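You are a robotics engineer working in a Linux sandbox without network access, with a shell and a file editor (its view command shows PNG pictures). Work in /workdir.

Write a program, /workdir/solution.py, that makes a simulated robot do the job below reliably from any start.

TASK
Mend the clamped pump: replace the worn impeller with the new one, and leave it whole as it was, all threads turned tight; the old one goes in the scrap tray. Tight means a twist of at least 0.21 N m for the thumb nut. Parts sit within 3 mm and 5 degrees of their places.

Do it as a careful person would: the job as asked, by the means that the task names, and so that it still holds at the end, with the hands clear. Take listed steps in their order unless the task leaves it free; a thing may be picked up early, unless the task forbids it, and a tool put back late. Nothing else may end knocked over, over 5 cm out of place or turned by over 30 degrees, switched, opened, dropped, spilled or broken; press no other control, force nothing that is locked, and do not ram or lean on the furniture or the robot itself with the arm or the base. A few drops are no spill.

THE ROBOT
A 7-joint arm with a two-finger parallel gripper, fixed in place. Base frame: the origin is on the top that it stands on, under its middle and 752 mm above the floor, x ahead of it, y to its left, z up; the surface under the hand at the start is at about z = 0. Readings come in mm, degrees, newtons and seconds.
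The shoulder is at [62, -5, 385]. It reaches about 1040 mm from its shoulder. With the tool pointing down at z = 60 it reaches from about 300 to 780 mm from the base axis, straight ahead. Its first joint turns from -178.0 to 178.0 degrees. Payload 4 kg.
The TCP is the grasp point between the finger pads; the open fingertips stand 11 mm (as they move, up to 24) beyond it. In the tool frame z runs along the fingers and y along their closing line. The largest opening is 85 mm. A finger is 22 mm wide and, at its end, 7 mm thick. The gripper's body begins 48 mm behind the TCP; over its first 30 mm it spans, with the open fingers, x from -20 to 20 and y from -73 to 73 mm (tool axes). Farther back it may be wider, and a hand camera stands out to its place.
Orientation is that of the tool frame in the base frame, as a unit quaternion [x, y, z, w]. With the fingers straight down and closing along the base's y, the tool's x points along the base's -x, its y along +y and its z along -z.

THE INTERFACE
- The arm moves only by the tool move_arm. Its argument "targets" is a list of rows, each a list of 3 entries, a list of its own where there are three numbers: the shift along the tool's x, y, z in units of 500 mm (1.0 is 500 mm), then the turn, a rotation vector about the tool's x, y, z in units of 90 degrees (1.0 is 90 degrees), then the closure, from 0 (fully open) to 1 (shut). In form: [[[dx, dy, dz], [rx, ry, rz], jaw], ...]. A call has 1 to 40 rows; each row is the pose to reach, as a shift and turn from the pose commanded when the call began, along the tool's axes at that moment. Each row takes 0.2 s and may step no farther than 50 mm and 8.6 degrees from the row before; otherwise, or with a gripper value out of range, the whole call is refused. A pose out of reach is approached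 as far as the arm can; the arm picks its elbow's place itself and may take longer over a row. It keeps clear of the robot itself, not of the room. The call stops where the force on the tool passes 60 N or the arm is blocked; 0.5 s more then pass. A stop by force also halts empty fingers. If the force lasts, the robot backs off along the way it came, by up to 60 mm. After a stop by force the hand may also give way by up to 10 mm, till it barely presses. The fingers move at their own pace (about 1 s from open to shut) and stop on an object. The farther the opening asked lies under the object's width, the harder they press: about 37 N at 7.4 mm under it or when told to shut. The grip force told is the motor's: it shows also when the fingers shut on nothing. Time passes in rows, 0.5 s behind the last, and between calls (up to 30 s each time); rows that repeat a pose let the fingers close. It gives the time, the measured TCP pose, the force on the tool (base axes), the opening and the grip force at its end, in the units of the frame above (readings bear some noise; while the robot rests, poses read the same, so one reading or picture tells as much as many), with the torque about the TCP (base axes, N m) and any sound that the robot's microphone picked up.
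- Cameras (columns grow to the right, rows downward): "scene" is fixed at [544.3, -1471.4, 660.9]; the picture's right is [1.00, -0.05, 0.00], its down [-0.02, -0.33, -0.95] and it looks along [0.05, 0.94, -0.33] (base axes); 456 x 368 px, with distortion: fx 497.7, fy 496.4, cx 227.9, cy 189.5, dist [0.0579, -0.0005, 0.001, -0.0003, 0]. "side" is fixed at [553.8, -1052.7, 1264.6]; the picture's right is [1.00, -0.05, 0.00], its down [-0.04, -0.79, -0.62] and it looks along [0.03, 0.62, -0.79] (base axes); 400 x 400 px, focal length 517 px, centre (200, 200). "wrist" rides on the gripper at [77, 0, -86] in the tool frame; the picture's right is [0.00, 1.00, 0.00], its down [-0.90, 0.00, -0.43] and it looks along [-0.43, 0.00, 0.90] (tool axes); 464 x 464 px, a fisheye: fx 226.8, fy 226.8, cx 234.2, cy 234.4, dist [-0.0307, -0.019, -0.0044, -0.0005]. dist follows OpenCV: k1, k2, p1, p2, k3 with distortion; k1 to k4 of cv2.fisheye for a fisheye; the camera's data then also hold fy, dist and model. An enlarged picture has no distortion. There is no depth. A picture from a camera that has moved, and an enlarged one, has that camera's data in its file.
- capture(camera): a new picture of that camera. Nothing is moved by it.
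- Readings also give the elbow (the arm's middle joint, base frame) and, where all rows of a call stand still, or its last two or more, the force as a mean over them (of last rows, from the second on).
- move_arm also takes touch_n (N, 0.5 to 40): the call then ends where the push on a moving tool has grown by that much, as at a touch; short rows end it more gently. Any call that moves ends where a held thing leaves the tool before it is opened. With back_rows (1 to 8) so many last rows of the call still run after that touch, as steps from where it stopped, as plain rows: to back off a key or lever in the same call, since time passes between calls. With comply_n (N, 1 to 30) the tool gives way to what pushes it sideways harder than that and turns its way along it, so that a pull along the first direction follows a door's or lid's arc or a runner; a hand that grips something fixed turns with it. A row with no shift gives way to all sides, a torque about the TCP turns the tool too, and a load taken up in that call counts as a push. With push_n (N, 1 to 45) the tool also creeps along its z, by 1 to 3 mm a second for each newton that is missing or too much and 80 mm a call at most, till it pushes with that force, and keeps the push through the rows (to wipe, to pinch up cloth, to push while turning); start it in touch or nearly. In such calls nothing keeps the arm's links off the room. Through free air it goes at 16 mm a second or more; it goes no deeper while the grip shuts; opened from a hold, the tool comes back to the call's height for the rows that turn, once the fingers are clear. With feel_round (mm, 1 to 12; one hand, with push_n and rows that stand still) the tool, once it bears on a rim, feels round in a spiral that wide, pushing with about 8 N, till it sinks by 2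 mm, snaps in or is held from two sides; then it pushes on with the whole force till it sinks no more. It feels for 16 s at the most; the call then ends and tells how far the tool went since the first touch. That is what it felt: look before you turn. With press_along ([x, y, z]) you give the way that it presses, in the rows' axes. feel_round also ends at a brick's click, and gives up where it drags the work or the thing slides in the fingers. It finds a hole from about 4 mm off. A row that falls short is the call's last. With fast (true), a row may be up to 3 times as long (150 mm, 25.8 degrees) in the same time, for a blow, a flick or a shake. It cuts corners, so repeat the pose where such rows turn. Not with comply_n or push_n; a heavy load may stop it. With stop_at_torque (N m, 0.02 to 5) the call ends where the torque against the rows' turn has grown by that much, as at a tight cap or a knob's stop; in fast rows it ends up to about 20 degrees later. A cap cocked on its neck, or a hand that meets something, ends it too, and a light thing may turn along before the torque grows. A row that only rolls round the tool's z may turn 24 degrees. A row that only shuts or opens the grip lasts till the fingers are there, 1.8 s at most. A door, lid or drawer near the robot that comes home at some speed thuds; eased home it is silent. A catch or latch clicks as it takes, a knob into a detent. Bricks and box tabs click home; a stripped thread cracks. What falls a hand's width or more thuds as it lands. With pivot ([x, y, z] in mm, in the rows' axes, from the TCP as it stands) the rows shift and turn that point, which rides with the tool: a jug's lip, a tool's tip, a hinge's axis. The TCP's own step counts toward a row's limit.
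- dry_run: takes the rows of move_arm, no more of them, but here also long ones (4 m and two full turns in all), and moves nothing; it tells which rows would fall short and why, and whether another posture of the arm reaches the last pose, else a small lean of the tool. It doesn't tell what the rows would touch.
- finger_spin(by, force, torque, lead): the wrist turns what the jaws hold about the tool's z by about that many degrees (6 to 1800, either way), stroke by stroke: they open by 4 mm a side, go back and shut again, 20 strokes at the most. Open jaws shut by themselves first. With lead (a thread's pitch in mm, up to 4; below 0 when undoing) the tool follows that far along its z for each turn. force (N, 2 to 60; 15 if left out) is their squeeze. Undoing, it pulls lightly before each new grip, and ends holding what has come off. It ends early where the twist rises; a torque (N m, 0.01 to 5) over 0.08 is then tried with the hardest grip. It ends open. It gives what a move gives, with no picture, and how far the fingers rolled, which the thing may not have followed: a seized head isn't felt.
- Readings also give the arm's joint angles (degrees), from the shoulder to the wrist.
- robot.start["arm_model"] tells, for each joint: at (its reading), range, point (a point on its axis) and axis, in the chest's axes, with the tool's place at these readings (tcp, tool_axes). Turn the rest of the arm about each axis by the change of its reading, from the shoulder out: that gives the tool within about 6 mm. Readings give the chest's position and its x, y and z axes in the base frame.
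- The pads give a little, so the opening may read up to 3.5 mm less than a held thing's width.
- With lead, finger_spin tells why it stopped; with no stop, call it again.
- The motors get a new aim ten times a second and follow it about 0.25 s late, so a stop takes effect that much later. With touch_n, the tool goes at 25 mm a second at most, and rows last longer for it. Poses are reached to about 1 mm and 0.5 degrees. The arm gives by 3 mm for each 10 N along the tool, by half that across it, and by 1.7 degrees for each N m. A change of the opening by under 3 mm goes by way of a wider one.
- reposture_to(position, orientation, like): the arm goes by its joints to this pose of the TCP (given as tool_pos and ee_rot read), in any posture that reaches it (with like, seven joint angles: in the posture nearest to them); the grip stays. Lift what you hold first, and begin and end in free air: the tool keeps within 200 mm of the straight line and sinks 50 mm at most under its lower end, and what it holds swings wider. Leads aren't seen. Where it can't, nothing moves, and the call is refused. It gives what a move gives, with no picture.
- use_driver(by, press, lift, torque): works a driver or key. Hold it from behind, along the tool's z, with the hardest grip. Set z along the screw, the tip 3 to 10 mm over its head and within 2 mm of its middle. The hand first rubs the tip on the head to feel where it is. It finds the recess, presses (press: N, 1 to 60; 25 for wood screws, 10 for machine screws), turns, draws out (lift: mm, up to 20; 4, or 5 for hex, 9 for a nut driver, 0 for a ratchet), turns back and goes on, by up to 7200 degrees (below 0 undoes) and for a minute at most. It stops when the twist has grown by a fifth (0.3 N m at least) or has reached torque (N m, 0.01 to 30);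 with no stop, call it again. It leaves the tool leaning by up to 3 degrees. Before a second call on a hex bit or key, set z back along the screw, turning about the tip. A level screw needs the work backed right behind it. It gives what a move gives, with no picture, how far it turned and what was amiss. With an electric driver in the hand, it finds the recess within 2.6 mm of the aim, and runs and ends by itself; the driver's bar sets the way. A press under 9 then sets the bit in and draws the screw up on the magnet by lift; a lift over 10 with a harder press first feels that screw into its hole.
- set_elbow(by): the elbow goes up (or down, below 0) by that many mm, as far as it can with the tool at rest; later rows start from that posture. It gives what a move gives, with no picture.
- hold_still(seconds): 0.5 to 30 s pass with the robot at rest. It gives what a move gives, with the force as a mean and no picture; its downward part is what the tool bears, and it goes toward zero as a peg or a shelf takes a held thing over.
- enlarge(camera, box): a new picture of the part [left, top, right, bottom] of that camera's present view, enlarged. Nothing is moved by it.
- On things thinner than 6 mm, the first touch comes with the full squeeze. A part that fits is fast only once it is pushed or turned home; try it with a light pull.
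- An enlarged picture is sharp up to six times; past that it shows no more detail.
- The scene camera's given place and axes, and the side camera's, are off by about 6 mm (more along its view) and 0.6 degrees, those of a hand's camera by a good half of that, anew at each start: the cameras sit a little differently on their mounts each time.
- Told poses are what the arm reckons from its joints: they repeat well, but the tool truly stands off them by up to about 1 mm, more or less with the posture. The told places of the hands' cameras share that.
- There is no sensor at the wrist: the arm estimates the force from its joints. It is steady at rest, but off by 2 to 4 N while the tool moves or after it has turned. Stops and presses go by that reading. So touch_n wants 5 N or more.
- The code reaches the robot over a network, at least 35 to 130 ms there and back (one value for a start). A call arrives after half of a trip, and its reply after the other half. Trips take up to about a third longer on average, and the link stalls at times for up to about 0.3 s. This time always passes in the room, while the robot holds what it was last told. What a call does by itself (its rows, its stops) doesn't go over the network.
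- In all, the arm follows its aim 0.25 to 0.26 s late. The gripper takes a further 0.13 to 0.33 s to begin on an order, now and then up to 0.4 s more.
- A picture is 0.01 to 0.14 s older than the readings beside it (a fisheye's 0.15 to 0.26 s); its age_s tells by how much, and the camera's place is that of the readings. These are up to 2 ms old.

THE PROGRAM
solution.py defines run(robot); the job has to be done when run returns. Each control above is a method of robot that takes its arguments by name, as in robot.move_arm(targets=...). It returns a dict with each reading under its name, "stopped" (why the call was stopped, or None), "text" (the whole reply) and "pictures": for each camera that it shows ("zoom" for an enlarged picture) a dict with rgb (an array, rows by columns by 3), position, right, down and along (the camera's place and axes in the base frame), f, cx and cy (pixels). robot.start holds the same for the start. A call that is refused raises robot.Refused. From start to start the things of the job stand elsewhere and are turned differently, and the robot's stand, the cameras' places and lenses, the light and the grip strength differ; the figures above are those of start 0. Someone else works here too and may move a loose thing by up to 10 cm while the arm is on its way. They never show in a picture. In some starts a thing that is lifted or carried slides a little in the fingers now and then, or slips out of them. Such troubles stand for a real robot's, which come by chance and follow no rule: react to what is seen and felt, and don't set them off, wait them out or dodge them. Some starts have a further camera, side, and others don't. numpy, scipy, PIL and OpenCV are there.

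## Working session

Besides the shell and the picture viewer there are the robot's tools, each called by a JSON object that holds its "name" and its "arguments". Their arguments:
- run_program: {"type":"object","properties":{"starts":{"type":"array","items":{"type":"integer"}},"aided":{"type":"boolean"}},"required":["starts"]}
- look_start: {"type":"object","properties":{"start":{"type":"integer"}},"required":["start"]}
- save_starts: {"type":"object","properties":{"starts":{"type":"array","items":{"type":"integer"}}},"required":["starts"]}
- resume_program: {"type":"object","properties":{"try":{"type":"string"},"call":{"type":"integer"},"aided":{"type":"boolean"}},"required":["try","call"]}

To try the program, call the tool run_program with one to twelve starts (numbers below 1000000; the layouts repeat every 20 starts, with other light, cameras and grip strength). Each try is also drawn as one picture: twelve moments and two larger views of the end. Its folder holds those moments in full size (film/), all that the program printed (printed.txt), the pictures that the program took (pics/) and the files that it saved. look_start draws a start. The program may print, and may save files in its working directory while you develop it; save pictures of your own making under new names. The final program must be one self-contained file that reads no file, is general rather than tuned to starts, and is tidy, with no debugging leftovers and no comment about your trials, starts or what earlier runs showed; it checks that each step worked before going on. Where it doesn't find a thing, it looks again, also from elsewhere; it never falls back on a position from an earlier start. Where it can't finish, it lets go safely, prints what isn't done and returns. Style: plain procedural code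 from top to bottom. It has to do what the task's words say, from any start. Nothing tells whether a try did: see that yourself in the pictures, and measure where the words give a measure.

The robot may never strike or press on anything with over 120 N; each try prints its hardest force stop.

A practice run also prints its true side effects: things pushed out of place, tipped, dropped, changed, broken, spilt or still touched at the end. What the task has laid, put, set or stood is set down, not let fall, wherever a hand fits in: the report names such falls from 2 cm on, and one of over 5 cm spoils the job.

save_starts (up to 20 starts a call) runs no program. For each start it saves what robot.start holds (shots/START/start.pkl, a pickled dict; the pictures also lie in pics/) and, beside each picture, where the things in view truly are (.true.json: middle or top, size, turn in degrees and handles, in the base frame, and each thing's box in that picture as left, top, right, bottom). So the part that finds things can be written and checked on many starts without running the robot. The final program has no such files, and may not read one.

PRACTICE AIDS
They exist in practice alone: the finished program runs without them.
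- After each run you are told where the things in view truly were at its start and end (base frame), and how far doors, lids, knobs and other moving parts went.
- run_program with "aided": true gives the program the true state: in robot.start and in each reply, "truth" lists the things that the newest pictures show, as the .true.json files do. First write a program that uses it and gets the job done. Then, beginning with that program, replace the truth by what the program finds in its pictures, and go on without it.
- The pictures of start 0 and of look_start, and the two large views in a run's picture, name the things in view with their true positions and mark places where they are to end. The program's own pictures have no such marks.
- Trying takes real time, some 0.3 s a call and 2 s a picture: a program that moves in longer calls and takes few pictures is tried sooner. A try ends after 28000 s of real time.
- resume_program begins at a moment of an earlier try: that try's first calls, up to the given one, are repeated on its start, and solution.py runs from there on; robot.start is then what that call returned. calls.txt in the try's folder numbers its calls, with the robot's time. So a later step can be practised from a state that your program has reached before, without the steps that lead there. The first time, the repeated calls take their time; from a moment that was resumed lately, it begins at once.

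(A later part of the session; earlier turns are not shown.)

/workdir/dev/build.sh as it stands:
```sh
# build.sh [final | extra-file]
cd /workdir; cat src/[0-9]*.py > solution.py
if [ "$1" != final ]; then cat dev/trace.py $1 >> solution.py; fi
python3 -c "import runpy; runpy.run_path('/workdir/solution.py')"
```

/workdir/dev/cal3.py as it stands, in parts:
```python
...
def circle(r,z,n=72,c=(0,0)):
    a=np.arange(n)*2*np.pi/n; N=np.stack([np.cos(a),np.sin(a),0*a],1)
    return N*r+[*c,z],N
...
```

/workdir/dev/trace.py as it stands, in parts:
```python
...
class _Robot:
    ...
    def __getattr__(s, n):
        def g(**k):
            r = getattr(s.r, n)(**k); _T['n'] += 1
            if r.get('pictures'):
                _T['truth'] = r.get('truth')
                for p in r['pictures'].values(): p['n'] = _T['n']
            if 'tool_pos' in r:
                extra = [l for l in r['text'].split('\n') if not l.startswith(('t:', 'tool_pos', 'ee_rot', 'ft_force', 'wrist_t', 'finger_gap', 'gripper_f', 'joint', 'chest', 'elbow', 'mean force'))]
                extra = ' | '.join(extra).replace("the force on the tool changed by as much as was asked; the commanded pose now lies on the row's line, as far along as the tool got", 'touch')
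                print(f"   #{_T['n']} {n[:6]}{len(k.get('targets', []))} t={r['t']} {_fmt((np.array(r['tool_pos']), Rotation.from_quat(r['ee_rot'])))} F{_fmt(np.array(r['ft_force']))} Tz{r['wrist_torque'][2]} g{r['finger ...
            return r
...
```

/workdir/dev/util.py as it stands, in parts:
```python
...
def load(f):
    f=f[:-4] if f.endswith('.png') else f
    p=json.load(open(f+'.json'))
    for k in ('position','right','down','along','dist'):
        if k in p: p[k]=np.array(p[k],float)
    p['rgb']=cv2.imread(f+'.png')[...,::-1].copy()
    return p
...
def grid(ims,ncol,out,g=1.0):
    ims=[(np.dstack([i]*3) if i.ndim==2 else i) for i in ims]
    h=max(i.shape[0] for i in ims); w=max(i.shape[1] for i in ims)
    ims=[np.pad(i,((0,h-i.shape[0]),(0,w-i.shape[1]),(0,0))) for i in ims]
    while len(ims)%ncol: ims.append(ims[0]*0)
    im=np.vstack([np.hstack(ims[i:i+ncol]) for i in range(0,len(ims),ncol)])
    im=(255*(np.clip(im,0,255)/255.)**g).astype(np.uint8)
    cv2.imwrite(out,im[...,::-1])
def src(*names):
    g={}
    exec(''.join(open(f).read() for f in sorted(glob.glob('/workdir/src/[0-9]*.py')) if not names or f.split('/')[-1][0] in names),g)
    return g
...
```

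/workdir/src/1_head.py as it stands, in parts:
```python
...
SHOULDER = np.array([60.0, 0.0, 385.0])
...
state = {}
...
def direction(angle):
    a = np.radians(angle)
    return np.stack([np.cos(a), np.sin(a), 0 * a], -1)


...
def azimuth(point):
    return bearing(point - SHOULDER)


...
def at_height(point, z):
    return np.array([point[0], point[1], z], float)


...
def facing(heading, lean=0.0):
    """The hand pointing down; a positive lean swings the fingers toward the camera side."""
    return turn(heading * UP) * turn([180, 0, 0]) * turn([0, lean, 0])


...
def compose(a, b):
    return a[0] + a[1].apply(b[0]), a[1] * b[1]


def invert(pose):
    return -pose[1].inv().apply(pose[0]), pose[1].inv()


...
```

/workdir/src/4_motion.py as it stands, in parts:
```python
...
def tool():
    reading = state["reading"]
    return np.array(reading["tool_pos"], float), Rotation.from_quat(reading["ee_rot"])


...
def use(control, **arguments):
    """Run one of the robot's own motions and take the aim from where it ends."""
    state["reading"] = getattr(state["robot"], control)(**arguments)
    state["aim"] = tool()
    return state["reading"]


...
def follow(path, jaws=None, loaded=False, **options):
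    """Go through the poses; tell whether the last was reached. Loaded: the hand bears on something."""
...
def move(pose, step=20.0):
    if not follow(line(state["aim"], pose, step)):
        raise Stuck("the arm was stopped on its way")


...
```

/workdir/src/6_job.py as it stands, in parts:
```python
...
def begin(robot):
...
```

```bash
cd /workdir && n=$(grep -n "^> put_on (cover" runs/025_start11/log.txt | head -1 | cut -d: -f1); tail -n +$n runs/025_start11/log.txt | cut -c1-230 | head -120
```

```text
> put_on (cover) #244 t=506.5 real=555
> pick_up (cover) #244 t=506.5 real=555
= grasp_for (cover ([429.1 -469.9 0.0] <u 38.4 t0.0,0.0>) ()) -> (([429.1 -469.9 58.0] <d -51.6 t-0.0,0.0>) 10.00)
   #245 move_a13 t=510.0 ([429.4 -471.1 112.0] <d -52.0 t-0.1,0.2>) F[0.5 0.7 -0.1] Tz0.04 g26.0/0 q[-67, 61, -32, 70, 34, 57, -21] ez590 
   #246 move_a1 t=510.9 ([429.5 -470.3 112.8] <d -52.0 t0.1,0.1>) F[-0.5 -0.1 0.1] Tz0.01 g26.0/0 q[-67, 61, -32, 71, 33, 57, -22] ez590 
  . refine pic247 cover (([428.7 -470.0 -0.1] <u 38.4 t-0.0,0.0>) 1.00)
= fit_upright (pic247 cover [429.1 -469.9 0.0] 18) -> ([428.8 -470.1 -0.0] <u 38.4 t0.0,0.0>)
= grasp_for (cover ([428.8 -470.1 -0.0] <u 38.4 t0.0,0.0>) () ([429.1 -469.9 58.0] <d -51.6 t-0.0,0.0>)) -> (([428.8 -470.1 58.0] <d -51.6 t-0.0,0.0>) 10.00)
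   #248 move_a7 t=513.2 ([428.5 -469.8 81.4] <d -51.4 t0.0,0.1>) F[-0.1 0.3 0.5] Tz0.07 g26.0/0 q[-67, 64, -32, 71, 36, 54, -22] ez572 
   #249 move_a8 t=515.6 ([429.0 -470.4 57.5] <d -51.4 t0.0,0.1>) F[0.3 0.0 0.0] Tz-0.07 g26.0/0 q[-66, 66, -30, 71, 36, 52, -23] ez557 
= lower (([428.8 -470.1 58.0] <d -51.6 t-0.0,0.0>) 10) -> -0.50
   #250 move_a1 t=517.2 ([429.2 -470.4 57.8] <d -51.4 t0.0,0.1>) F[1.7 0.5 0.2] Tz-0.09 g9.9/36 q[-66, 66, -31, 71, 36, 52, -23] ez557 
= take_hold (cover ([428.8 -470.1 -0.0] <u 38.4 t0.0,0.0>) 10.00) -> True
> draw_off (15.00) #250 t=517.2 real=564
   #251 move_a4 t=518.6 ([428.5 -470.3 72.7] <d -51.4 t0.0,0.1>) F[-1.3 -0.8 -1.2] Tz0.12 g9.9/37 q[-67, 65, -31, 71, 35, 53, -22] ez567 
> slide_on (([116.4 -491.7 172.0] <u -44.9 t0.0,0.0>) 215.00 15) #251 t=518.6 real=565
   #252 move_a21 t=523.6 ([115.6 -491.6 297.6] <d -134.6 t-0.0,-0.3>) F[0.2 -0.5 0.5] Tz-0.02 g9.9/37 q[-96, 32, -19, 86, 11, 64, -60] ez742 
   #253 move_a5 t=525.2 ([115.7 -492.1 282.5] <d -134.5 t0.1,-0.2>) F[0.1 -0.2 -1.7] Tz0.12 g9.9/36 q[-95, 33, -19, 87, 11, 62, -60] ez738 
= lower (([116.1 -492.2 282.8] <d -134.7 t0.1,-0.0>) 10) -> -0.30
   #254 move_a1 t=526.0 ([115.8 -492.1 282.5] <d -134.5 t0.1,-0.2>) F[0.1 -0.2 -1.3] Tz0.13 g9.9/37 q[-95, 33, -19, 87, 11, 62, -60] ez738 
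  . refine pic255 cover (([113.5 -495.1 222.4] <u -44.7 t-0.7,-0.4>) 0.48)
  . refine pic255 cover (([109.2 -494.8 223.4] <u -41.8 t-0.6,3.7>) 0.44)
  . refine pic255 cover (([113.2 -495.5 223.3] <u -44.7 t-0.8,-0.5>) 0.49)
  . refine pic255 cover (([106.9 -505.2 225.9] <u -49.0 t-9.8,8.6>) 0.24)
  . refine pic255 cover (([110.9 -495.4 226.1] <u -43.5 t0.9,0.8>) 0.39)
  . refine pic255 cover (([102.8 -507.6 225.2] <u -50.2 t-15.3,15.1>) 0.21)
  . refine pic255 cover (([121.3 -486.3 226.5] <u -44.3 t12.5,-12.3>) 0.31)
= check_grip () -> False
= grip ([-0.4 0.1 57.8] <d -89.8 t0.0,0.1>) part ([116.3 -491.6 224.7] <u -44.6 t-0.0,-0.2>) [('strainer cover', [116.0, -492.0, 241.0], 136.0, 0)]
! slide_on Slipped the cover has shifted in the fingers
! put_on Slipped the cover has shifted in the fingers
> recover (cover) #255 t=526.0 real=573
> draw_off (225.00) #255 t=526.0 real=573
   #256 move_a1 t=527.4 ([115.9 -492.4 285.6] <d -134.5 t-0.0,-0.3>) F[0.4 1.0 -3.4] Tz-0.05 g9.9/37 q[-95, 33, -19, 86, 11, 62, -60] ez739 
> park () #256 t=527.4 real=574
= free_spot (cover 150) -> [430.0 -470.0 0.0]
= placing_hand ([430.0 -470.0 0.0]) -> ([430.4 -470.4 57.8] <d -51.8 t0.1,0.1>)
   #257 move_a20 t=532.4 ([430.7 -471.1 112.1] <d -52.2 t0.1,0.2>) F[-0.6 0.2 -1.5] Tz0.08 g9.9/36 q[-67, 62, -33, 70, 35, 58, -22] ez587 
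   #258 move_a1 t=533.2 ([430.3 -471.5 112.5] <d -52.2 t0.0,0.0>) F[-1.8 -0.4 -2.3] Tz0.09 g9.9/37 q[-67, 62, -33, 70, 35, 58, -22] ez588 
  . refine pic259 cover (([432.9 -474.6 53.8] <u 37.1 t0.1,-1.4>) 0.46)
  . refine pic259 cover (([431.1 -478.4 53.3] <u 40.6 t-4.3,-0.4>) 0.41)
  . refine pic259 cover (([432.9 -474.5 53.9] <u 37.1 t0.3,-1.3>) 0.46)
  . refine pic259 cover (([439.0 -479.4 55.0] <u 33.9 t-6.7,-7.2>) 0.31)
  . refine pic259 cover (([433.8 -474.7 55.4] <u 36.6 t0.9,-1.9>) 0.42)
  . refine pic259 cover (([434.9 -488.3 60.2] <u 31.9 t-21.2,-16.0>) 0.20)
  . refine pic259 cover (([425.3 -464.0 57.2] <u 37.4 t17.3,12.6>) 0.19)
= check_grip () -> False
= grip ([-0.4 0.1 57.8] <d -89.8 t0.0,0.1>) part ([430.0 -471.2 54.7] <u 37.6 t-0.1,-0.1>) [('strainer cover', [430.0, -471.0, 71.0], -142.0, 0)]
> put_down (([430.4 -470.4 57.8] <d -51.8 t0.1,0.1>) [430.0 -470.0 0.0]) #259 t=533.2 real=582
   #260 move_a21 t=538.2 ([430.4 -471.1 65.0] <d -51.7 t0.2,0.2>) F[-0.4 0.5 1.6] Tz-0.14 g9.9/37 q[-66, 66, -31, 70, 36, 53, -22] ez560 stopped in row 19: touch
   #261 move_a6 t=539.4 ([430.3 -470.6 65.0] <d -51.7 t0.2,0.2>) F[-0.3 -0.3 0.1] Tz0.0 g9.9/36 q[-66, 66, -30, 70, 35, 53, -22] ez561 stopped in row 3: touch
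= lower (([430.4 -470.4 57.8] <d -51.8 t0.1,0.1>) 7) -> 7.20
   #262 move_a5 t=541.0 ([429.5 -469.8 104.9] <d -51.7 t0.2,0.2>) F[-1.4 0.5 -3.2] Tz-0.08 g9.9/37 q[-67, 62, -31, 70, 33, 57, -21] ez586 
= put_down  -> False
= free_spot (cover 150) -> [240.0 -290.0 0.0]
= placing_hand ([240.0 -290.0 0.0]) -> ([240.4 -290.4 57.8] <d -58.2 t0.1,0.1>)
   #263 move_a12 t=544.4 ([240.5 -288.5 112.2] <d -58.2 t-0.0,0.2>) F[0.3 0.8 -3.3] Tz0.07 g9.9/37 q[-74, 39, -22, 126, 41, 22, -40] ez712 
   #264 move_a1 t=545.2 ([240.7 -289.0 112.2] <d -58.2 t-0.1,0.3>) F[-0.6 0.5 -3.0] Tz0.03 g9.9/36 q[-74, 39, -22, 126, 41, 22, -40] ez712 
  . refine pic265 cover (([243.9 -293.8 56.4] <u 31.3 t0.2,-0.9>) 0.46)
  . refine pic265 cover (([241.3 -298.9 55.6] <u 35.8 t-6.0,0.6>) 0.39)
  . refine pic265 cover (([241.7 -293.1 53.8] <u 32.4 t-0.6,0.7>) 0.50)
  . refine pic265 cover (([247.3 -294.7 54.3] <u 28.4 t-3.1,-4.7>) 0.38)
  . refine pic265 cover (([240.0 -286.7 56.4] <u 30.0 t8.4,5.6>) 0.23)
  . refine pic265 cover (([252.8 -306.8 56.0] <u 25.5 t-20.6,-11.6>) 0.20)
  . refine pic265 cover (([235.3 -280.7 55.8] <u 31.4 t16.2,9.9>) 0.29)
= check_grip () -> False
= grip ([-0.4 0.1 57.8] <d -89.8 t0.0,0.1>) part ([240.1 -288.8 54.4] <u 31.7 t-0.2,0.2>) [('strainer cover', [241.0, -289.0, 71.0], -148.0, 0)]
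> put_down (([240.4 -290.4 57.8] <d -58.2 t0.1,0.1>) [240.0 -290.0 0.0]) #265 t=545.2 real=595
   #266 move_a21 t=549.9 ([240.7 -290.6 64.9] <d -58.2 t0.0,0.3>) F[0.7 -0.1 1.7] Tz-0.01 g9.9/36 q[-67, 46, -12, 126, 46, 13, -45] ez680 stopped in row 18: touch
   #267 move_a6 t=551.1 ([240.7 -290.6 64.9] <d -58.2 t0.1,0.1>) F[0.0 0.8 1.9] Tz-0.02 g9.9/37 q[-68, 46, -13, 126, 46, 13, -44] ez680 stopped in row 3: touch
= lower (([240.4 -290.4 57.8] <d -58.2 t0.1,0.1>) 7) -> 7.10
   #268 move_a5 t=552.7 ([239.8 -289.7 104.8] <d -58.2 t-0.1,-0.2>) F[0.2 -0.9 -1.6] Tz-0.08 g9.9/36 q[-74, 40, -20, 126, 41, 20, -40] ez708 
= put_down  -> False
= free_spot (cover 150) -> [0.0 -320.0 0.0]
= placing_hand ([0.0 -320.0 0.0]) -> ([0.0 -320.6 57.8] <d -100.6 t0.1,0.0>)
   #269 move_a13 t=556.2 ([-0.3 -318.9 112.0] <d -100.7 t0.1,-0.1>) F[-0.1 -0.5 -0.4] Tz-0.12 g9.9/36 q[-112, 37, -15, 129, 32, 17, -31] ez721 
   #270 move_a1 t=557.0 ([0.1 -319.3 112.2] <d -100.6 t-0.0,-0.2>) F[0.3 0.0 -0.6] Tz-0.14 g9.9/37 q[-112, 37, -15, 129, 32, 17, -31] ez721 
  . refine pic271 cover (([-0.7 -321.7 51.1] <u -10.4 t0.1,0.1>) 0.47)
  . refine pic271 cover (([-4.0 -324.9 53.0] <u -7.9 t-2.7,2.9>) 0.42)
  . refine pic271 cover (([-0.5 -321.7 50.9] <u -10.5 t-0.0,-0.2>) 0.47)
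  . refine pic271 cover (([1.1 -324.6 51.6] <u -12.6 t-3.2,-1.6>) 0.43)
  . refine pic271 cover (([0.5 -324.3 55.4] <u -11.7 t0.1,-2.0>) 0.39)
  . refine pic271 cover (([-3.5 -342.0 55.3] <u -17.1 t-25.9,6.1>) 0.17)
  . refine pic271 cover (([1.8 -310.5 56.1] <u -10.7 t18.0,-3.6>) 0.31)
= check_grip () -> False
= grip ([-0.4 0.1 57.8] <d -89.8 t0.0,0.1>) part ([0.3 -318.9 54.4] <u -10.7 t-0.1,-0.2>) [('strainer cover', [0.0, -319.0, 71.0], 169.0, 0)]
> put_down (([0.0 -320.6 57.8] <d -100.6 t0.1,0.0>) [0.0 -320.0 0.0]) #271 t=557.0 real=608
   #272 move_a21 t=561.8 ([-0.0 -320.6 64.9] <d -100.6 t0.1,-0.1>) F[1.3 0.8 0.9] Tz0.19 g9.9/37 q[-106, 44, -6, 130, 34, 8, -34] ez686 stopped in row 18: touch
   #273 move_a6 t=563.0 ([0.1 -320.6 64.9] <d -100.6 t0.1,-0.1>) F[0.6 -0.7 0.9] Tz-0.03 g9.9/37 q[-106, 44, -6, 130, 34, 8, -34] ez686 stopped in row 3: touch
= lower (([0.0 -320.6 57.8] <d -100.6 t0.1,0.0>) 7) -> 7.10
   #274 move_a5 t=564.6 ([-0.5 -320.4 105.0] <d -100.6 t-0.0,-0.2>) F[-1.1 -1.1 -0.7] Tz-0.05 g9.9/37 q[-111, 38, -13, 129, 32, 16, -31] ez717 
= put_down  -> False
= free_spot (cover 150) -> [0.0 -680.0 0.0]
= placing_hand ([0.0 -680.0 0.0]) -> ([0.1 -680.6 57.8] <d -95.0 t0.1,0.0>)
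   #275 move_a31 t=571.8 ([-1.6 -680.1 112.1] <d -95.3 t-0.1,-0.1>) F[0.7 -1.2 -0.4] Tz-0.16 g9.9/37 q[-103, 71, -25, 43, 25, 70, -10] ez526 
   #276 move_a1 t=572.6 ([-1.8 -679.7 112.1] <d -95.4 t0.0,0.0>) F[0.3 -1.1 -0.5] Tz-0.15 g9.9/37 q[-103, 71, -25, 43, 25, 70, -10] ez526 
  . refine pic277 cover (([-2.6 -684.3 53.8] <u -5.3 t-0.1,0.2>) 0.45)
  . refine pic277 cover (([-5.5 -685.9 53.0] <u -2.7 t-2.8,3.0>) 0.42)
  . refine pic277 cover (([-2.7 -685.6 55.8] <u -5.3 t-0.2,0.2>) 0.38)
  . refine pic277 cover (([-6.5 -696.9 55.9] <u -0.1 t-15.6,1.5>) 0.21)
  . refine pic277 cover (([-1.6 -685.7 56.2] <u -6.1 t-0.0,-1.2>) 0.39)
  . refine pic277 cover (([-2.9 -702.2 55.9] <u -11.7 t-24.0,3.3>) 0.17)
  . refine pic277 cover (([1.1 -665.7 59.5] <u -7.5 t31.1,-6.2>) 0.26)
= check_grip () -> False
= grip ([-0.4 0.1 57.8] <d -89.8 t0.0,0.1>) part ([-1.8 -679.3 54.3] <u -5.6 t-0.1,-0.0>) [('strainer cover', [-2.0, -680.0, 71.0], 175.0, 0)]
> put_down (([0.1 -680.6 57.8] <d -95.0 t0.1,0.0>) [0.0 -680.0 0.0]) #277 t=572.6 real=626
   #278 move_a21 t=577.7 ([-1.7 -680.7 64.8] <d -95.4 t0.0,0.0>) F[-0.7 0.3 -0.6] Tz0.03 g9.9/37 q[-102, 75, -24, 43, 25, 66, -10] ez499 stopped in row 19: touch
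   #279 move_a5 t=578.9 ([-0.8 -681.4 65.3] <d -94.9 t0.4,0.7>) F[-0.8 1.6 0.3] Tz0.02 g9.9/37 q[-102, 75, -23, 42, 25, 67, -10] ez497 stopped in row 3: touch
= lower (([0.1 -680.6 57.8] <d -95.0 t0.1,0.0>) 7) -> 7.50
   #280 move_a5 t=580.5 ([0.6 -681.3 105.6] <d -94.9 t0.4,0.5>) F[0.8 -1.4 0.3] Tz0.07 g9.9/37 q[-102, 72, -23, 42, 24, 70, -10] ez520 
= put_down  -> False
! park Stuck the cover could not be set down
! recover Stuck the cover could not be set down
> recover (cover) #280 t=580.5 real=633
> draw_off (30) #280 t=580.5 real=633
   #281 move_a1 t=581.3 ([0.4 -680.8 108.3] <d -94.9 t0.4,0.5>) F[-0.7 0.5 -2.1] Tz-0.07 g9.9/36 q[-102, 71, -23, 42, 24, 71, -10] ez522 
> park () #281 t=581.3 real=633
= free_spot (cover 150) -> [-250.0 -90.0 0.0]
= placing_hand ([-250.0 -90.0 0.0]) -> ([-250.5 -90.3 57.8] <d -163.8 t0.1,-0.1>)
   #282 move_a40 t=590.1 ([-264.5 -118.1 276.2] <d -159.5 t0.3,-0.3>) F[1.4 1.5 -1.5] Tz-0.07 g9.9/36 q[-155, 15, 6, 116, -2, 50, 3] ez791 
```

```bash
cd /workdir && head -5 runs/025_start5/calls.txt | cut -c1-600; python3 - <<'E'
import pickle,glob
for s in range(20):
    try: d=pickle.load(open(f'shots/{s}/start.pkl','rb'))
    except Exception as e: print(s,e); continue
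    print(s,d['tool_pos'],d['ee_rot'],d['joint angles'],d['elbow'])
E
head -12 runs/011_start5/log.txt | cut -c1-250; grep -n "def take_posture" -A22 src_011/4*.py
```

```text
1 0.2 s capture
2 0.4 s enlarge
3 2.9 s move_arm
4 2.9 s capture
5 3.1 s enlarge
0 [524.7, -88.2, 422.0] [-0.001, 1.0, 0.0, 0.0] [17.8, 26.3, 46.9, 76.4, -19.0, 85.2, -152.3] [244.1, 50.9, 759.9]
1 [455.8, 60.0, 432.0] [0.001, 1.0, -0.002, 0.002] [-36.6, 24.9, -68.2, 86.1, 23.4, 84.5, 148.0] [193.1, -110.0, 769.0]
2 [431.0, 12.2, 478.0] [0.0, 1.0, -0.001, 0.002] [-52.2, 30.7, -91.2, 83.4, 31.1, 96.2, 144.7] [179.0, -173.0, 749.9]
3 [-38.3, -374.3, 415.4] [-0.001, 1.0, 0.0, 0.0] [-101.9, 11.0, 3.7, 92.4, -0.7, 76.6, -74.2] [38.1, -78.0, 798.1]
4 [447.6, 104.3, 426.0] [0.0, 1.0, -0.001, 0.0] [-29.4, 24.8, -66.6, 86.7, 22.9, 83.4, 142.1] [205.0, -91.9, 768.9]
5 [-52.3, 372.4, 450.6] [0.001, 1.0, 0.0, 0.0] [89.0, 11.8, -22.0, 85.9, 4.4, 83.1, 68.7] [67.1, 84.0, 796.9]
6 [338.5, -311.4, 438.4] [0.0, 1.0, -0.001, 0.0] [-44.8, 14.5, 4.8, 83.5, -1.2, 81.9, -130.4] [132.1, -78.9, 791.9]
7 [355.8, 120.4, 505.0] [0.001, 1.0, 0.001, -0.001] [-15.2, 2.2, -38.4, 86.7, 1.2, 91.7, 156.7] [70.1, -9.9, 805.1]
8 [459.5, 20.3, 464.8] [0.001, 1.0, 0.0, 0.0] [-41.5, 23.5, -67.4, 80.8, 21.5, 89.7, 155.7] [175.1, -114.1, 772.9]
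9 [381.8, 256.3, 490.1] [0.001, 1.0, 0.0, 0.0] [31.4, 13.7, -9.5, 75.4, 2.3, 91.0, 139.3] [146.9, 47.2, 794.1]
10 [139.3, 349.1, 459.9] [0.0, 1.0, 0.0, 0.0] [76.6, 6.2, -0.4, 89.9, 0.0, 83.8, 103.0] [76.0, 43.0, 802.9]
11 [-96.4, -363.8, 479.7] [0.0, 1.0, 0.0, 0.0] [-110.7, 11.1, 3.6, 80.5, -0.7, 88.5, -65.8] [26.0, -73.9, 797.9]
12 [376.5, 0.4, 474.0] [-0.001, 1.0, -0.001, 0.0] [-113.2, -29.5, -71.5, 92.2, -28.0, 97.0, -139.4] [135.1, 199.0, 748.1]
13 [378.4, 261.1, 457.3] [0.001, 1.0, 0.0, 0.0] [24.5, 14.7, -19.7, 80.9, 4.9, 85.2, 135.9] [157.9, 38.0, 792.2]
14 [459.0, -36.8, 467.4] [0.001, 1.0, 0.0, 0.001] [122.1, -39.6, 80.8, 83.4, 39.9, 100.9, 145.0] [209.1, -217.1, 712.9]
15 [376.0, -9.9, 471.5] [-0.001, 1.0, -0.001, 0.0] [-114.9, -29.5, -71.6, 92.6, -28.0, 96.5, -137.6] [140.9, 196.8, 747.9]
16 [344.6, 263.4, 504.8] [0.0, 1.0, 0.0, 0.0] [44.1, 10.0, 1.9, 77.2, -0.4, 92.8, 137.7] [117.0, 46.9, 799.0]
17 [457.4, -47.8, 490.4] [0.0, 1.0, 0.0, 0.0] [46.1, 33.6, 97.9, 79.4, -34.3, 103.2, -135.5] [233.8, 163.2, 731.9]
18 [194.6, 416.6, 426.6] [0.001, 1.0, -0.001, -0.001] [69.5, 17.8, -3.3, 81.3, 0.9, 81.0, 107.1] [109.9, 118.0, 786.0]
19 [394.6, -161.1, 471.1] [0.0, 1.0, 0.0, 0.0] [-3.4, 7.8, 26.7, 86.7, -3.5, 86.3, -149.9] [120.2, -9.9, 801.0]
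> find_pump () #0 t=0.0 real=0
  . refine pic2 cover (([281.2 521.8 175.1] <u -135.0 t0.3,0.0>) 0.68)
= sight_pump () -> ([281.2 521.8 172.0] <u -135.0 t0.0,0.0>)
   #3 move_a11 t=3.2 ([-66.9 421.7 430.9] <d 106.6 t-0.0,0.2>) F[-0.9 -0.7 -0.1] Tz0.08 g85.2/0 q[94, 19, -18, 80, 6, 82, -6] ez783 
   #4 set_el0 t=4.0 ([-66.7 421.4 430.7] <d 106.7 t-0.1,0.1>) F[-0.7 -1.1 -0.1] Tz0.06 g85.2/0 q[94, 19, -18, 80, 6, 82, -5] ez783 out of reach, approached as far as the arm can: row 1
   #5 move_a10 t=6.8 ([251.3 451.4 369.5] <d 67.0 t0.1,0.1>) F[-0.5 0.0 -1.3] Tz-0.01 g85.2/0 q[65, 26, -3, 79, 1, 75, -1] ez762 
   #6 move_a1 t=7.5 ([251.0 451.5 369.7] <d 67.2 t0.2,-0.0>) F[-0.5 -0.1 -1.5] Tz-0.02 g85.2/0 q[65, 26, -3, 79, 2, 74, -1] ez762 
   #9 move_a15 t=11.2 ([280.6 522.8 315.3] <d 162.2 t0.1,-0.0>) F[-1.2 -0.4 -0.1] Tz0.11 g85.2/0 q[54, 42, -26, 66, 18, 76, 83] ez701 
   #10 move_a1 t=12.0 ([280.6 522.6 315.3] <d 162.1 t0.2,-0.0>) F[-0.9 -0.5 -0.4] Tz0.08 g85.2/0 q[54, 42, -26, 66, 18, 75, 83] ez701 
   #13 move_a15 t=15.6 ([251.1 451.2 265.5] <d 67.2 t-0.1,0.1>) F[-0.4 -0.9 0.7] Tz0.01 g85.2/0 q[65, 32, -3, 90, 2, 58, -1] ez741 
   #14 move_a1 t=16.4 ([251.2 451.1 265.2] <d 67.3 t-0.1,0.1>) F[-0.3 -0.5 0.5] Tz-0.02 g85.2/0 q[65, 32, -3, 90, 2, 58, -1] ez741 
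   #17 move_a16 t=20.2 ([282.0 522.1 255.3] <d -27.9 t0.1,-0.0>) F[-1.0 0.5 -0.1] Tz0.15 g85.2/0 q[77, 43, 20, 74, -15, 66, -84] ez693 
172:def take_posture():
173-    """Bring the arm into its plain posture: elbow on top, hand down, camera on the far side."""
174-    angle, out, z = azimuth(tool()[0]), 440.0, 430.0
175-    position = at_height(SHOULDER, z) + out * direction(angle)
176-    up = z + HAND - SHOULDER[2]
177-    span = np.hypot(out, up)
178-    elbow = np.degrees(np.arccos((span ** 2 - UPPER_ARM ** 2 - FOREARM ** 2) / (2 * UPPER_ARM * FOREARM)))
179-    shoulder = np.degrees(np.arctan2(out, up) - np.arcsin(FOREARM * np.sin(np.radians(elbow)) / span))
180-    try:
181-        use("reposture_to", position=position.tolist(), orientation=facing(angle).as_quat().tolist(),
182-            like=[float(joint) for joint in (angle, shoulder, 0, elbow, 0, 180 - shoulder - elbow, 0)])
183-    except state["robot"].Refused:
184-        travel((position, facing(angle)))
185-        use("set_elbow", by=300)
186-
187-
188-# ---------------------------------------------------------------- looking with the hand camera
189-
190-def labelled(picture):
191-    return dict(picture, tool=tool(), gap=state["reading"]["finger_gap"])
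192-
193-
194-def wide_view():
```

```bash
cd /workdir && for s in 0 2 4 6 11 13 14 16 17 18 19; do grep -m1 "^   #" runs/025_start$s/log.txt | cut -c1-200; done; cd dev && python3 fits.py /tmp/f.png 2 ../runs/025_start11/fit_0255.pkl ../runs/025_start11/fit_0259.pkl; cat fits.py
```

```text
   #3 repost0 t=8.8 ([492.6 -81.9 429.6] <d -10.8 t-0.2,0.2>) F[2.2 -1.1 0.6] Tz-0.09 g85.1/0 q[-9, 18, 2, 80, -1, 82, 1] ez785 
   #3 repost0 t=8.5 ([499.5 14.5 430.3] <d 2.1 t-0.1,-0.0>) F[0.4 -0.9 0.2] Tz-0.31 g85.1/0 q[1, 18, -2, 80, 1, 82, 0] ez785 
   #3 repost0 t=8.3 ([484.8 115.0 430.3] <d 15.1 t-0.2,0.1>) F[-1.7 -2.0 -3.6] Tz-0.05 g85.2/0 q[14, 18, -2, 80, 1, 82, -1] ez785 
   #3 repost0 t=7.8 ([353.4 -327.7 430.4] <d -48.5 t0.1,0.2>) F[-0.7 -0.4 -0.1] Tz0.12 g85.2/0 q[-49, 18, -2, 80, 1, 82, -1] ez785 
   #3 repost0 t=4.8 ([-113.6 -404.2 430.1] <d -113.4 t0.1,-0.1>) F[0.6 -0.6 -0.5] Tz0.08 g85.2/0 q[-112, 18, 3, 80, -1, 82, 1] ez785 
   #3 repost0 t=8.2 ([400.2 279.4 429.9] <d 39.4 t-0.0,0.1>) F[-0.6 2.8 2.4] Tz0.06 g85.0/0 q[40, 18, 2, 80, 0, 82, 1] ez785 
   #3 repost0 t=8.5 ([498.5 -40.8 429.8] <d -5.2 t-0.1,-0.1>) F[-3.3 -3.4 4.9] Tz-0.2 g85.1/0 q[-4, 18, 1, 81, 0, 82, 1] ez785 
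   #3 repost0 t=8.1 ([382.7 298.8 430.2] <d 42.9 t-0.1,0.1>) F[0.9 4.0 -1.4] Tz0.48 g85.3/0 q[44, 18, 1, 80, 0, 82, 1] ez785 
   #3 repost0 t=8.0 ([496.9 -52.1 430.5] <d -7.0 t-0.2,0.1>) F[-2.6 -4.5 -6.2] Tz0.03 g85.3/0 q[-5, 18, 2, 80, 0, 82, 0] ez785 
   #3 repost0 t=6.5 ([194.8 418.8 429.8] <d 72.0 t0.0,0.0>) F[-2.4 2.8 0.9] Tz0.11 g85.1/0 q[72, 18, 0, 81, 0, 82, 0] ez785 
   #3 repost0 t=8.7 ([456.1 -190.5 430.0] <d -25.8 t-0.1,-0.1>) F[-3.6 -1.9 0.1] Tz-0.38 g85.2/0 q[-26, 18, 0, 81, 0, 81, 0] ez786 
# fits.py out ncol files...   overlay of saved fits
from util import *
g=src('1','2')
ims=[]
for f in sys.argv[3:]:
    p,kind,guess,r,caller,truth=pickle.load(open(f,'rb'))
    im=overlay(g,p,kind,r[0],f"{f.split('/')[-2][4:]} {p.get('n')} {caller} {r[1]:.2f}") if kind in g['OUTLINE'] and not __import__('os').environ.get('RAW') else (255*(p['rgb']/255.)**.7).astype(np.uint8)
    ims.append(cv2.resize(im,(400,400),interpolation=cv2.INTER_AREA))
grid(ims,int(sys.argv[2]),sys.argv[1])
```

View /workdir/runs/025_start5/film.png

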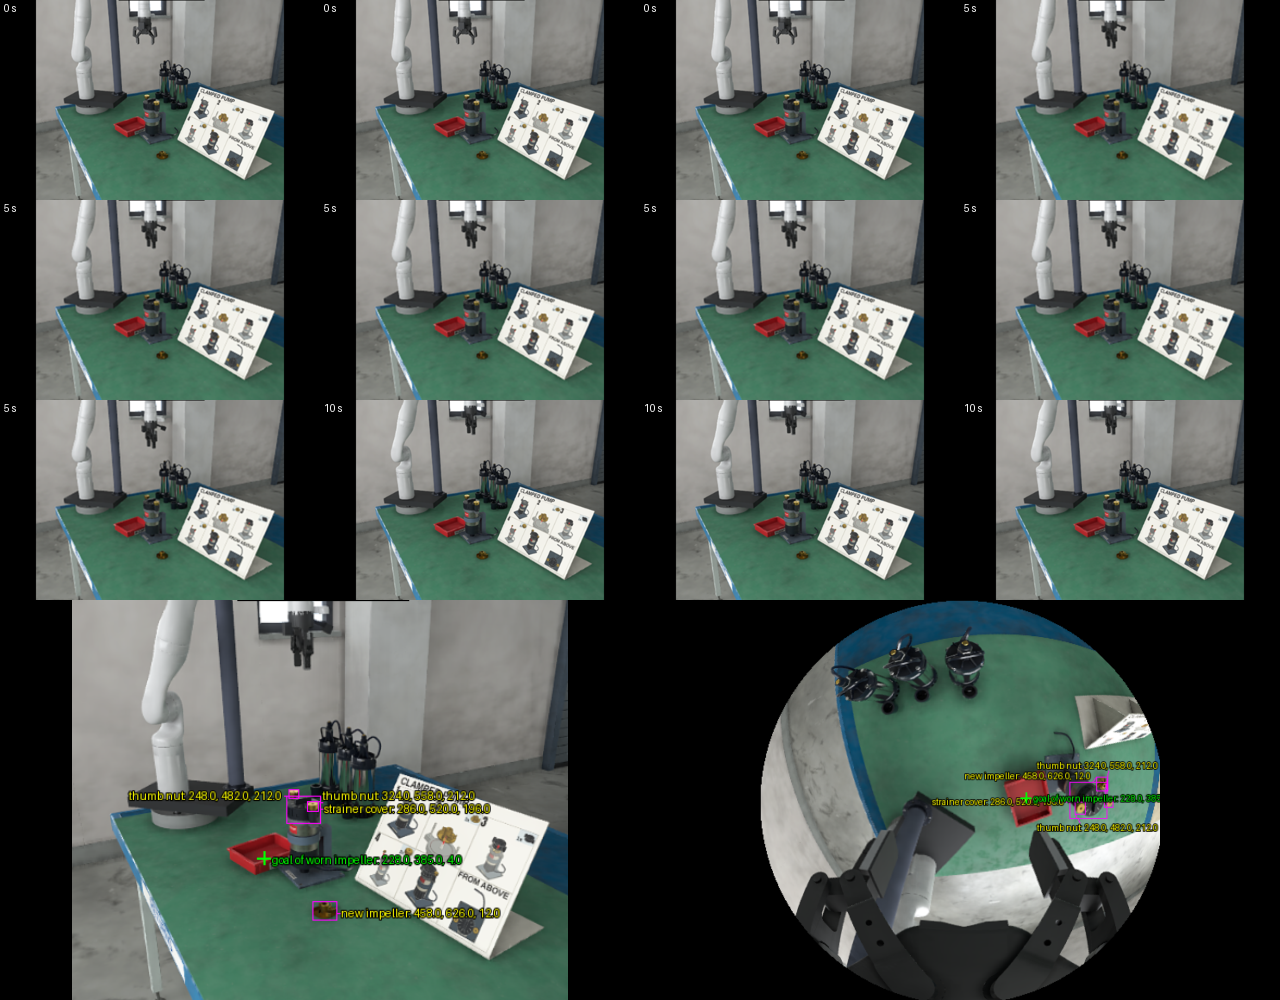

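View /tmp/f.png

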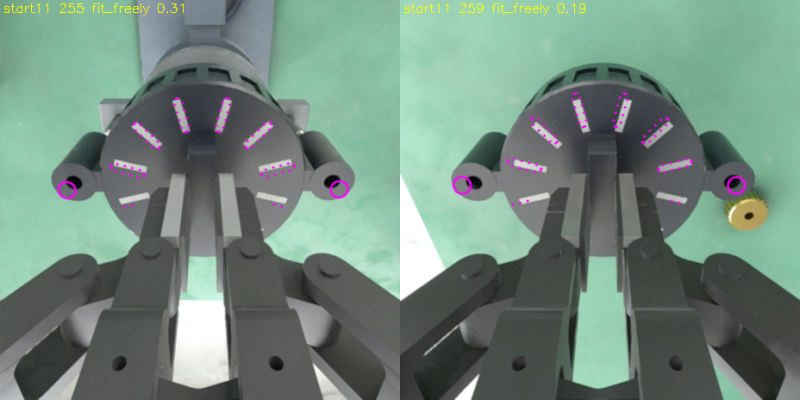

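```bash
cd /workdir/dev && cat util.py && python3 - <<'E'
from util import *
g=src('1','2')
ims=[]
for s in range(20):
    d=pickle.load(open(f'../shots/{s}/start.pkl','rb'))
    p=d['pictures']['scene']; im=p['rgb'].copy()
    for x,y,c in ((0,0,(255,0,0)),(0,170,(255,255,0))):
        px=g['project'](p,np.array([[x,y,z] for z in range(0,900,60)],float))
        for u,v in px: cv2.circle(im,(int(u),int(v)),1,c,-1)
    u,v=g['project'](p,np.array([0,0,350.]))
    u=int(np.clip(u,90,im.shape[1]-90))
    im=im[:,u-90:u+90].copy(); im=cv2.resize(im,(180,368)); cv2.putText(im,str(s),(2,14),0,0.5,(255,0,0))
    ims.append(im)
grid(ims,10,'/tmp/f.png')
E
```

```text
import json, glob, pickle, numpy as np, cv2, sys
sys.path.insert(0,'/workdir'); sys.path.insert(0,'/workdir/dev')
from scipy.spatial.transform import Rotation as Rot
np.set_printoptions(precision=2, suppress=True, linewidth=170)
def load(f):
    f=f[:-4] if f.endswith('.png') else f
    p=json.load(open(f+'.json'))
    for k in ('position','right','down','along','dist'):
        if k in p: p[k]=np.array(p[k],float)
    p['rgb']=cv2.imread(f+'.png')[...,::-1].copy()
    return p
def corr(p,e):
    R=np.stack([p['right'],p['down'],p['along']],1)
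    q=dict(p); q['position']=p['position']+R@e[:3]
    R=R@Rot.from_rotvec(e[3:6],degrees=True).as_matrix()
    q['right'],q['down'],q['along']=R.T
    return q
def grid(ims,ncol,out,g=1.0):
    ims=[(np.dstack([i]*3) if i.ndim==2 else i) for i in ims]
    h=max(i.shape[0] for i in ims); w=max(i.shape[1] for i in ims)
    ims=[np.pad(i,((0,h-i.shape[0]),(0,w-i.shape[1]),(0,0))) for i in ims]
    while len(ims)%ncol: ims.append(ims[0]*0)
    im=np.vstack([np.hstack(ims[i:i+ncol]) for i in range(0,len(ims),ncol)])
    im=(255*(np.clip(im,0,255)/255.)**g).astype(np.uint8)
    cv2.imwrite(out,im[...,::-1])
def src(*names):
    g={}
    exec(''.join(open(f).read() for f in sorted(glob.glob('/workdir/src/[0-9]*.py')) if not names or f.split('/')[-1][0] in names),g)
    return g
def addtool(p,gap):
    Rc=np.stack([p['right'],p['down'],p['along']],1)
    a=np.radians(25.44); M=np.array([[0,1,0],[-np.cos(a),0,-np.sin(a)],[-np.sin(a),0,np.cos(a)]]).T
    R=Rot.from_matrix(Rc@M.T); p['tool']=(p['position']-R.apply([77.3,0,-85.5]),R); p['gap']=gap
    return p
def overlay(g,p,kind,pose,txt=''):
    im=(255*(p['rgb']/255.)**.75).astype(np.uint8)
    rows=g['visible_edges'](p,g['OUTLINE'][kind],pose)
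    if len(rows):
      for u,v in g['edge_pixels'](p,rows,pose)[0]: cv2.circle(im,(int(round(u*8)),int(round(v*8))),7,(255,0,255),-1,cv2.LINE_AA,3)
    cv2.putText(im,txt,(3,14),0,0.5,(255,255,0),1)
    return im
```

View /tmp/f.png

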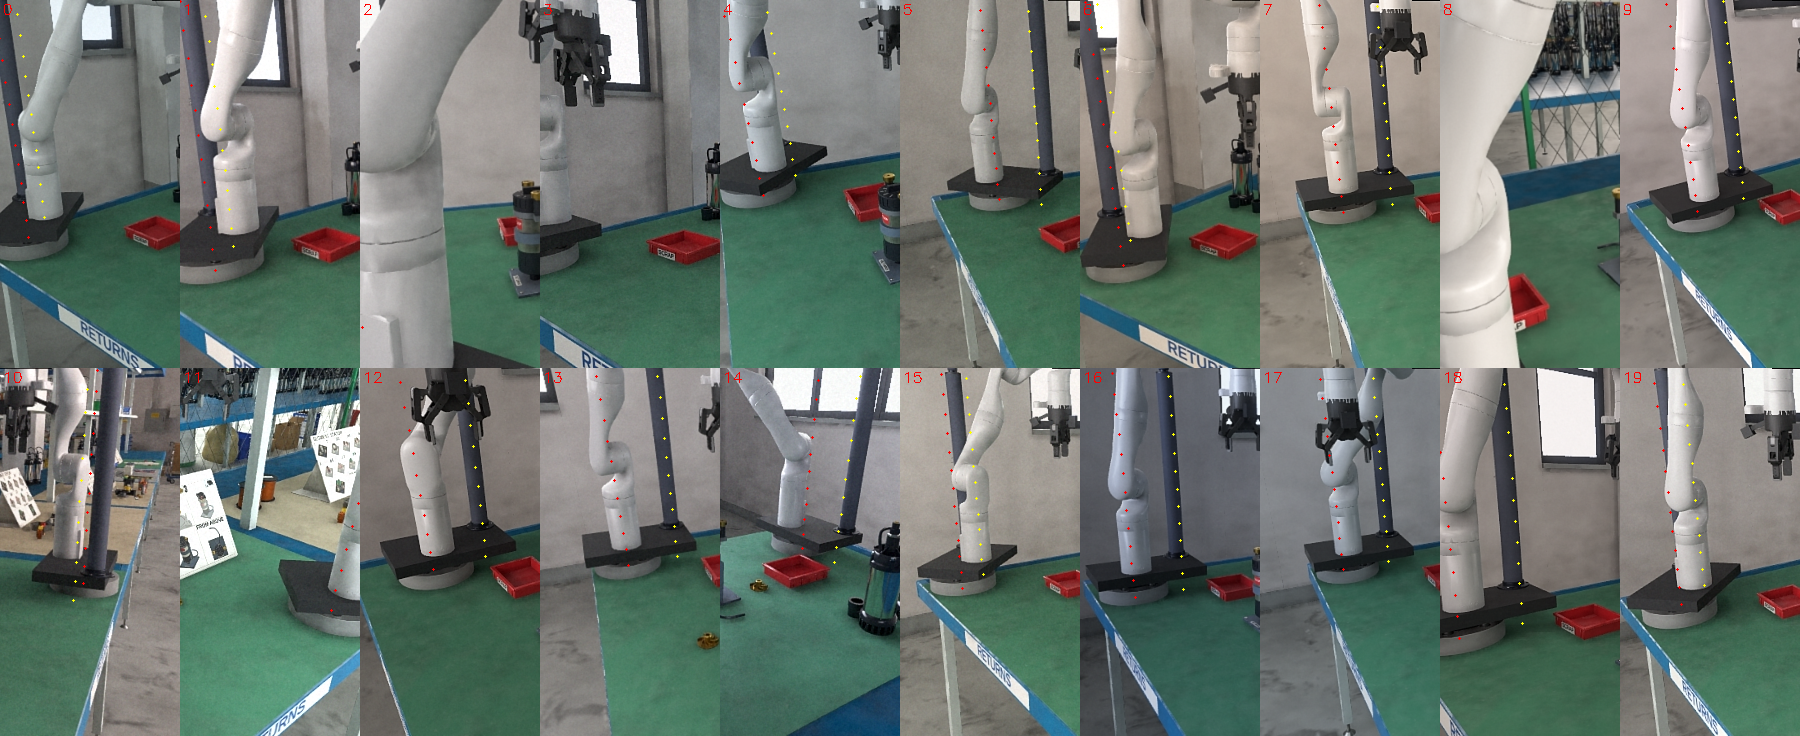

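```bash
cd /workdir && python3 - <<'E'
import json,glob,numpy as np
for s in range(20):
    th={}
    for f in glob.glob(f'shots/{s}/pics/*.true.json')+glob.glob(f'shots/{s}/*.true.json'):
        d=json.load(open(f))
        for t in (d if isinstance(d,list) else d.get('things',[])):
            c=t.get('centre') or t.get('top')
            if c and t['name'] in('new impeller','strainer cover','scrap tray'): th[t['name']]=c
    print(s,{k:(round(np.degrees(np.arctan2(c[1],c[0]-60))),round(np.hypot(c[0]-60,c[1]))) for k,c in th.items()})
E
cat > dev/res.py <<'E'
def run(robot):
    begin(robot)
    use("reposture_to", position=[280,381,430], orientation=facing(60).as_quat().tolist(), like=[60,18,0,80,0,82,0])
    base=tool()
    def rows(path):
        back=invert(base); out=[]
        for p in path:
            s,r=compose(back,p); out.append([(s/500).tolist(),(r.as_rotvec(degrees=True)/90).tolist(),0.0])
        return out
    for r,z,tw in ((440,430,0),(310,330,0),(300,60,0),(450,60,0),(650,60,0),(600,330,0),(450,100,100),(450,100,-100),(320,150,100),(320,150,-100)):
        path=[(at_height(SHOULDER,z)+r*direction(a),facing(a+tw)) for a in range(60,130,2)]
        t=robot.dry_run(targets=rows(path))['text']
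        print(r,z,tw,t[:160].replace('\n',' | '))
E
bash dev/build.sh dev/res.py
```

```text
0 {'new impeller': (-32, 745), 'strainer cover': (-22, 572), 'scrap tray': (6, 331)}
1 {'new impeller': (-26, 686), 'strainer cover': (-23, 461), 'scrap tray': (18, 234)}
2 {'new impeller': (-5, 374), 'strainer cover': (15, 447), 'scrap tray': (25, 753)}
3 {'new impeller': (-77, 783), 'strainer cover': (-70, 606), 'scrap tray': (-46, 347)}
4 {'new impeller': (-30, 739), 'strainer cover': (-22, 572), 'scrap tray': (6, 331)}
5 {'new impeller': (58, 742), 'strainer cover': (67, 567), 'scrap tray': (66, 420)}
6 {'new impeller': (-23, 632), 'strainer cover': (-23, 461), 'scrap tray': (18, 234)}
7 {'new impeller': (27, 631), 'strainer cover': (33, 488), 'scrap tray': (73, 313)}
8 {'new impeller': (24, 690), 'strainer cover': (33, 488), 'scrap tray': (73, 313)}
9 {'new impeller': (22, 584), 'strainer cover': (28, 463), 'scrap tray': (70, 266)}
10 {'new impeller': (47, 391), 'strainer cover': (65, 476), 'scrap tray': (72, 787)}
11 {'new impeller': (-98, 425), 'strainer cover': (-83, 494), 'scrap tray': (-71, 786)}
12 {'new impeller': (20, 639), 'strainer cover': (20, 489), 'scrap tray': (55, 244)}
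13 {'new impeller': (15, 500), 'strainer cover': (30, 531), 'scrap tray': (65, 331)}
14 {'new impeller': (35, 366), 'strainer cover': (20, 489), 'scrap tray': (55, 244)}
15 {'new impeller': (-40, 774), 'strainer cover': (-22, 572), 'scrap tray': (6, 331)}
16 {'new impeller': (26, 601), 'strainer cover': (33, 488), 'scrap tray': (73, 313)}
17 {'new impeller': (14, 635), 'strainer cover': (27, 575), 'scrap tray': (58, 355)}
18 {'new impeller': (36, 645), 'strainer cover': (33, 488), 'scrap tray': (73, 313)}
19 {'new impeller': (-29, 596), 'strainer cover': (-17, 482), 'scrap tray': (22, 279)}
```

{"name": "run_program", "arguments": {"starts": [5], "aided": true}}

```text
start 5: the program ran to its end; ended at 5 s after 11 calls; force stops 0; side effects: none; picture: runs/026_start5/film.png
truly, at the start (base frame, mm): new impeller middle [458.0, 626.0, 12.0], turned -4.0 degrees; strainer cover middle [286.0, 520.0, 196.0], turned 45.0 degrees; thumb nut middle [248.0, 482.0, 212.0], turned 45.0 degrees; thumb nut middle [324.0, 558.0, 212.0], turned 45.0 degrees; scrap tray top [228.0, 385.0, 4.0], turned 147.0 degrees; submersible pump middle [-171.0, 568.0, 140.0], turned 49.0 degrees; submersible pump middle [-268.0, 492.0, 140.0], turned 39.0 degrees
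truly, at the end (base frame, mm): new impeller middle [458.0, 626.0, 12.0], turned -4.0 degrees; strainer cover middle [286.0, 520.0, 196.0], turned 45.0 degrees; thumb nut middle [248.0, 482.0, 212.0], turned 45.0 degrees; thumb nut middle [324.0, 558.0, 212.0], turned 45.0 degrees; scrap tray top [228.0, 385.0, 4.0], turned 147.0 degrees; scrap tray middle [228.0, 385.0, 18.0], turned 147.0 degrees
440 430 0 every row is in reach
310 330 0 every row is in reach
300 60 0 every row is in reach
450 60 0 every row is in reach
650 60 0 every row is in reach
600 330 0 every row is in reach
450 100 100 every row is in reach
450 100 -100 every row is in reach
320 150 100 every row is in reach
320 150 -100 every row is in reach
```

```bash
cd /workdir && cat > dev/res.py <<'E'
def run(robot):
    begin(robot)
    for r,z,tw in ((440,430,0),(310,330,0),(300,170,0),(380,170,0),(400,330,100),(400,330,-100),(320,200,100),(320,200,-100)):
        P=lambda a,z=z:(at_height(SHOULDER,z)+r*direction(a),facing(a+tw))
        use("reposture_to", position=[280,381,430], orientation=facing(60).as_quat().tolist(), like=[60,18,0,80,0,82,0])
        move(P(60,430),40); move(P(60),40)
        ok=follow([P(a) for a in range(63,112,3)])
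        R=state['reading']
        print(r,z,tw,ok,round(azimuth(tool()[0])),np.round(R['joint angles']),R['stopped'])
        follow([P(a) for a in np.arange(azimuth(tool()[0]),59,-3)]); move(P(60,430),40)
E
bash dev/build.sh dev/res.py
```

```text
(no output)
```

{"name": "run_program", "arguments": {"starts": [5], "aided": true}}

```text
start 5: the program ran to its end; ended at 138 s after 48 calls; force stops 0; side effects: none; picture: runs/027_start5/film.png
truly, at the start (base frame, mm): new impeller middle [458.0, 626.0, 12.0], turned -4.0 degrees; strainer cover middle [286.0, 520.0, 196.0], turned 45.0 degrees; thumb nut middle [248.0, 482.0, 212.0], turned 45.0 degrees; thumb nut middle [324.0, 558.0, 212.0], turned 45.0 degrees; scrap tray top [228.0, 385.0, 4.0], turned 147.0 degrees; submersible pump middle [-171.0, 568.0, 140.0], turned 49.0 degrees; submersible pump middle [-268.0, 492.0, 140.0], turned 39.0 degrees
truly, at the end (base frame, mm): new impeller middle [458.0, 626.0, 12.0], turned -4.0 degrees; strainer cover middle [286.0, 520.0, 196.0], turned 45.0 degrees; thumb nut middle [248.0, 482.0, 212.0], turned 45.0 degrees; thumb nut middle [324.0, 558.0, 212.0], turned 45.0 degrees; scrap tray top [228.0, 385.0, 4.0], turned 147.0 degrees; scrap tray middle [228.0, 385.0, 18.0], turned 147.0 degrees
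440 430 0 False 106 [ 92.  20. -21.  80.   7.  82.  -6.] stopped in row 17: the arm was blocked (arm near the robot's body); the commanded pose is now the measured one
310 330 0 True 111 [ 61.  12. -59. 114.  12.  60. -14.] None
300 170 0 True 111 [ 91.  27. -26. 131.  27.  26. -28.] None
380 170 0 True 111 [ 98.  32. -17. 117.  17.  33. -16.] None
400 330 100 True 111 [ 83.  21. -38. 100.  15.  64.  86.] None
400 330 -100 True 111 [  87.   20.  -32.  100.   12.   63. -113.] None
320 200 100 True 111 [ 87.  25. -31. 126.  23.  34.  77.] None
320 200 -100 True 111 [  87.   25.  -31.  126.   23.   35. -124.] None
```

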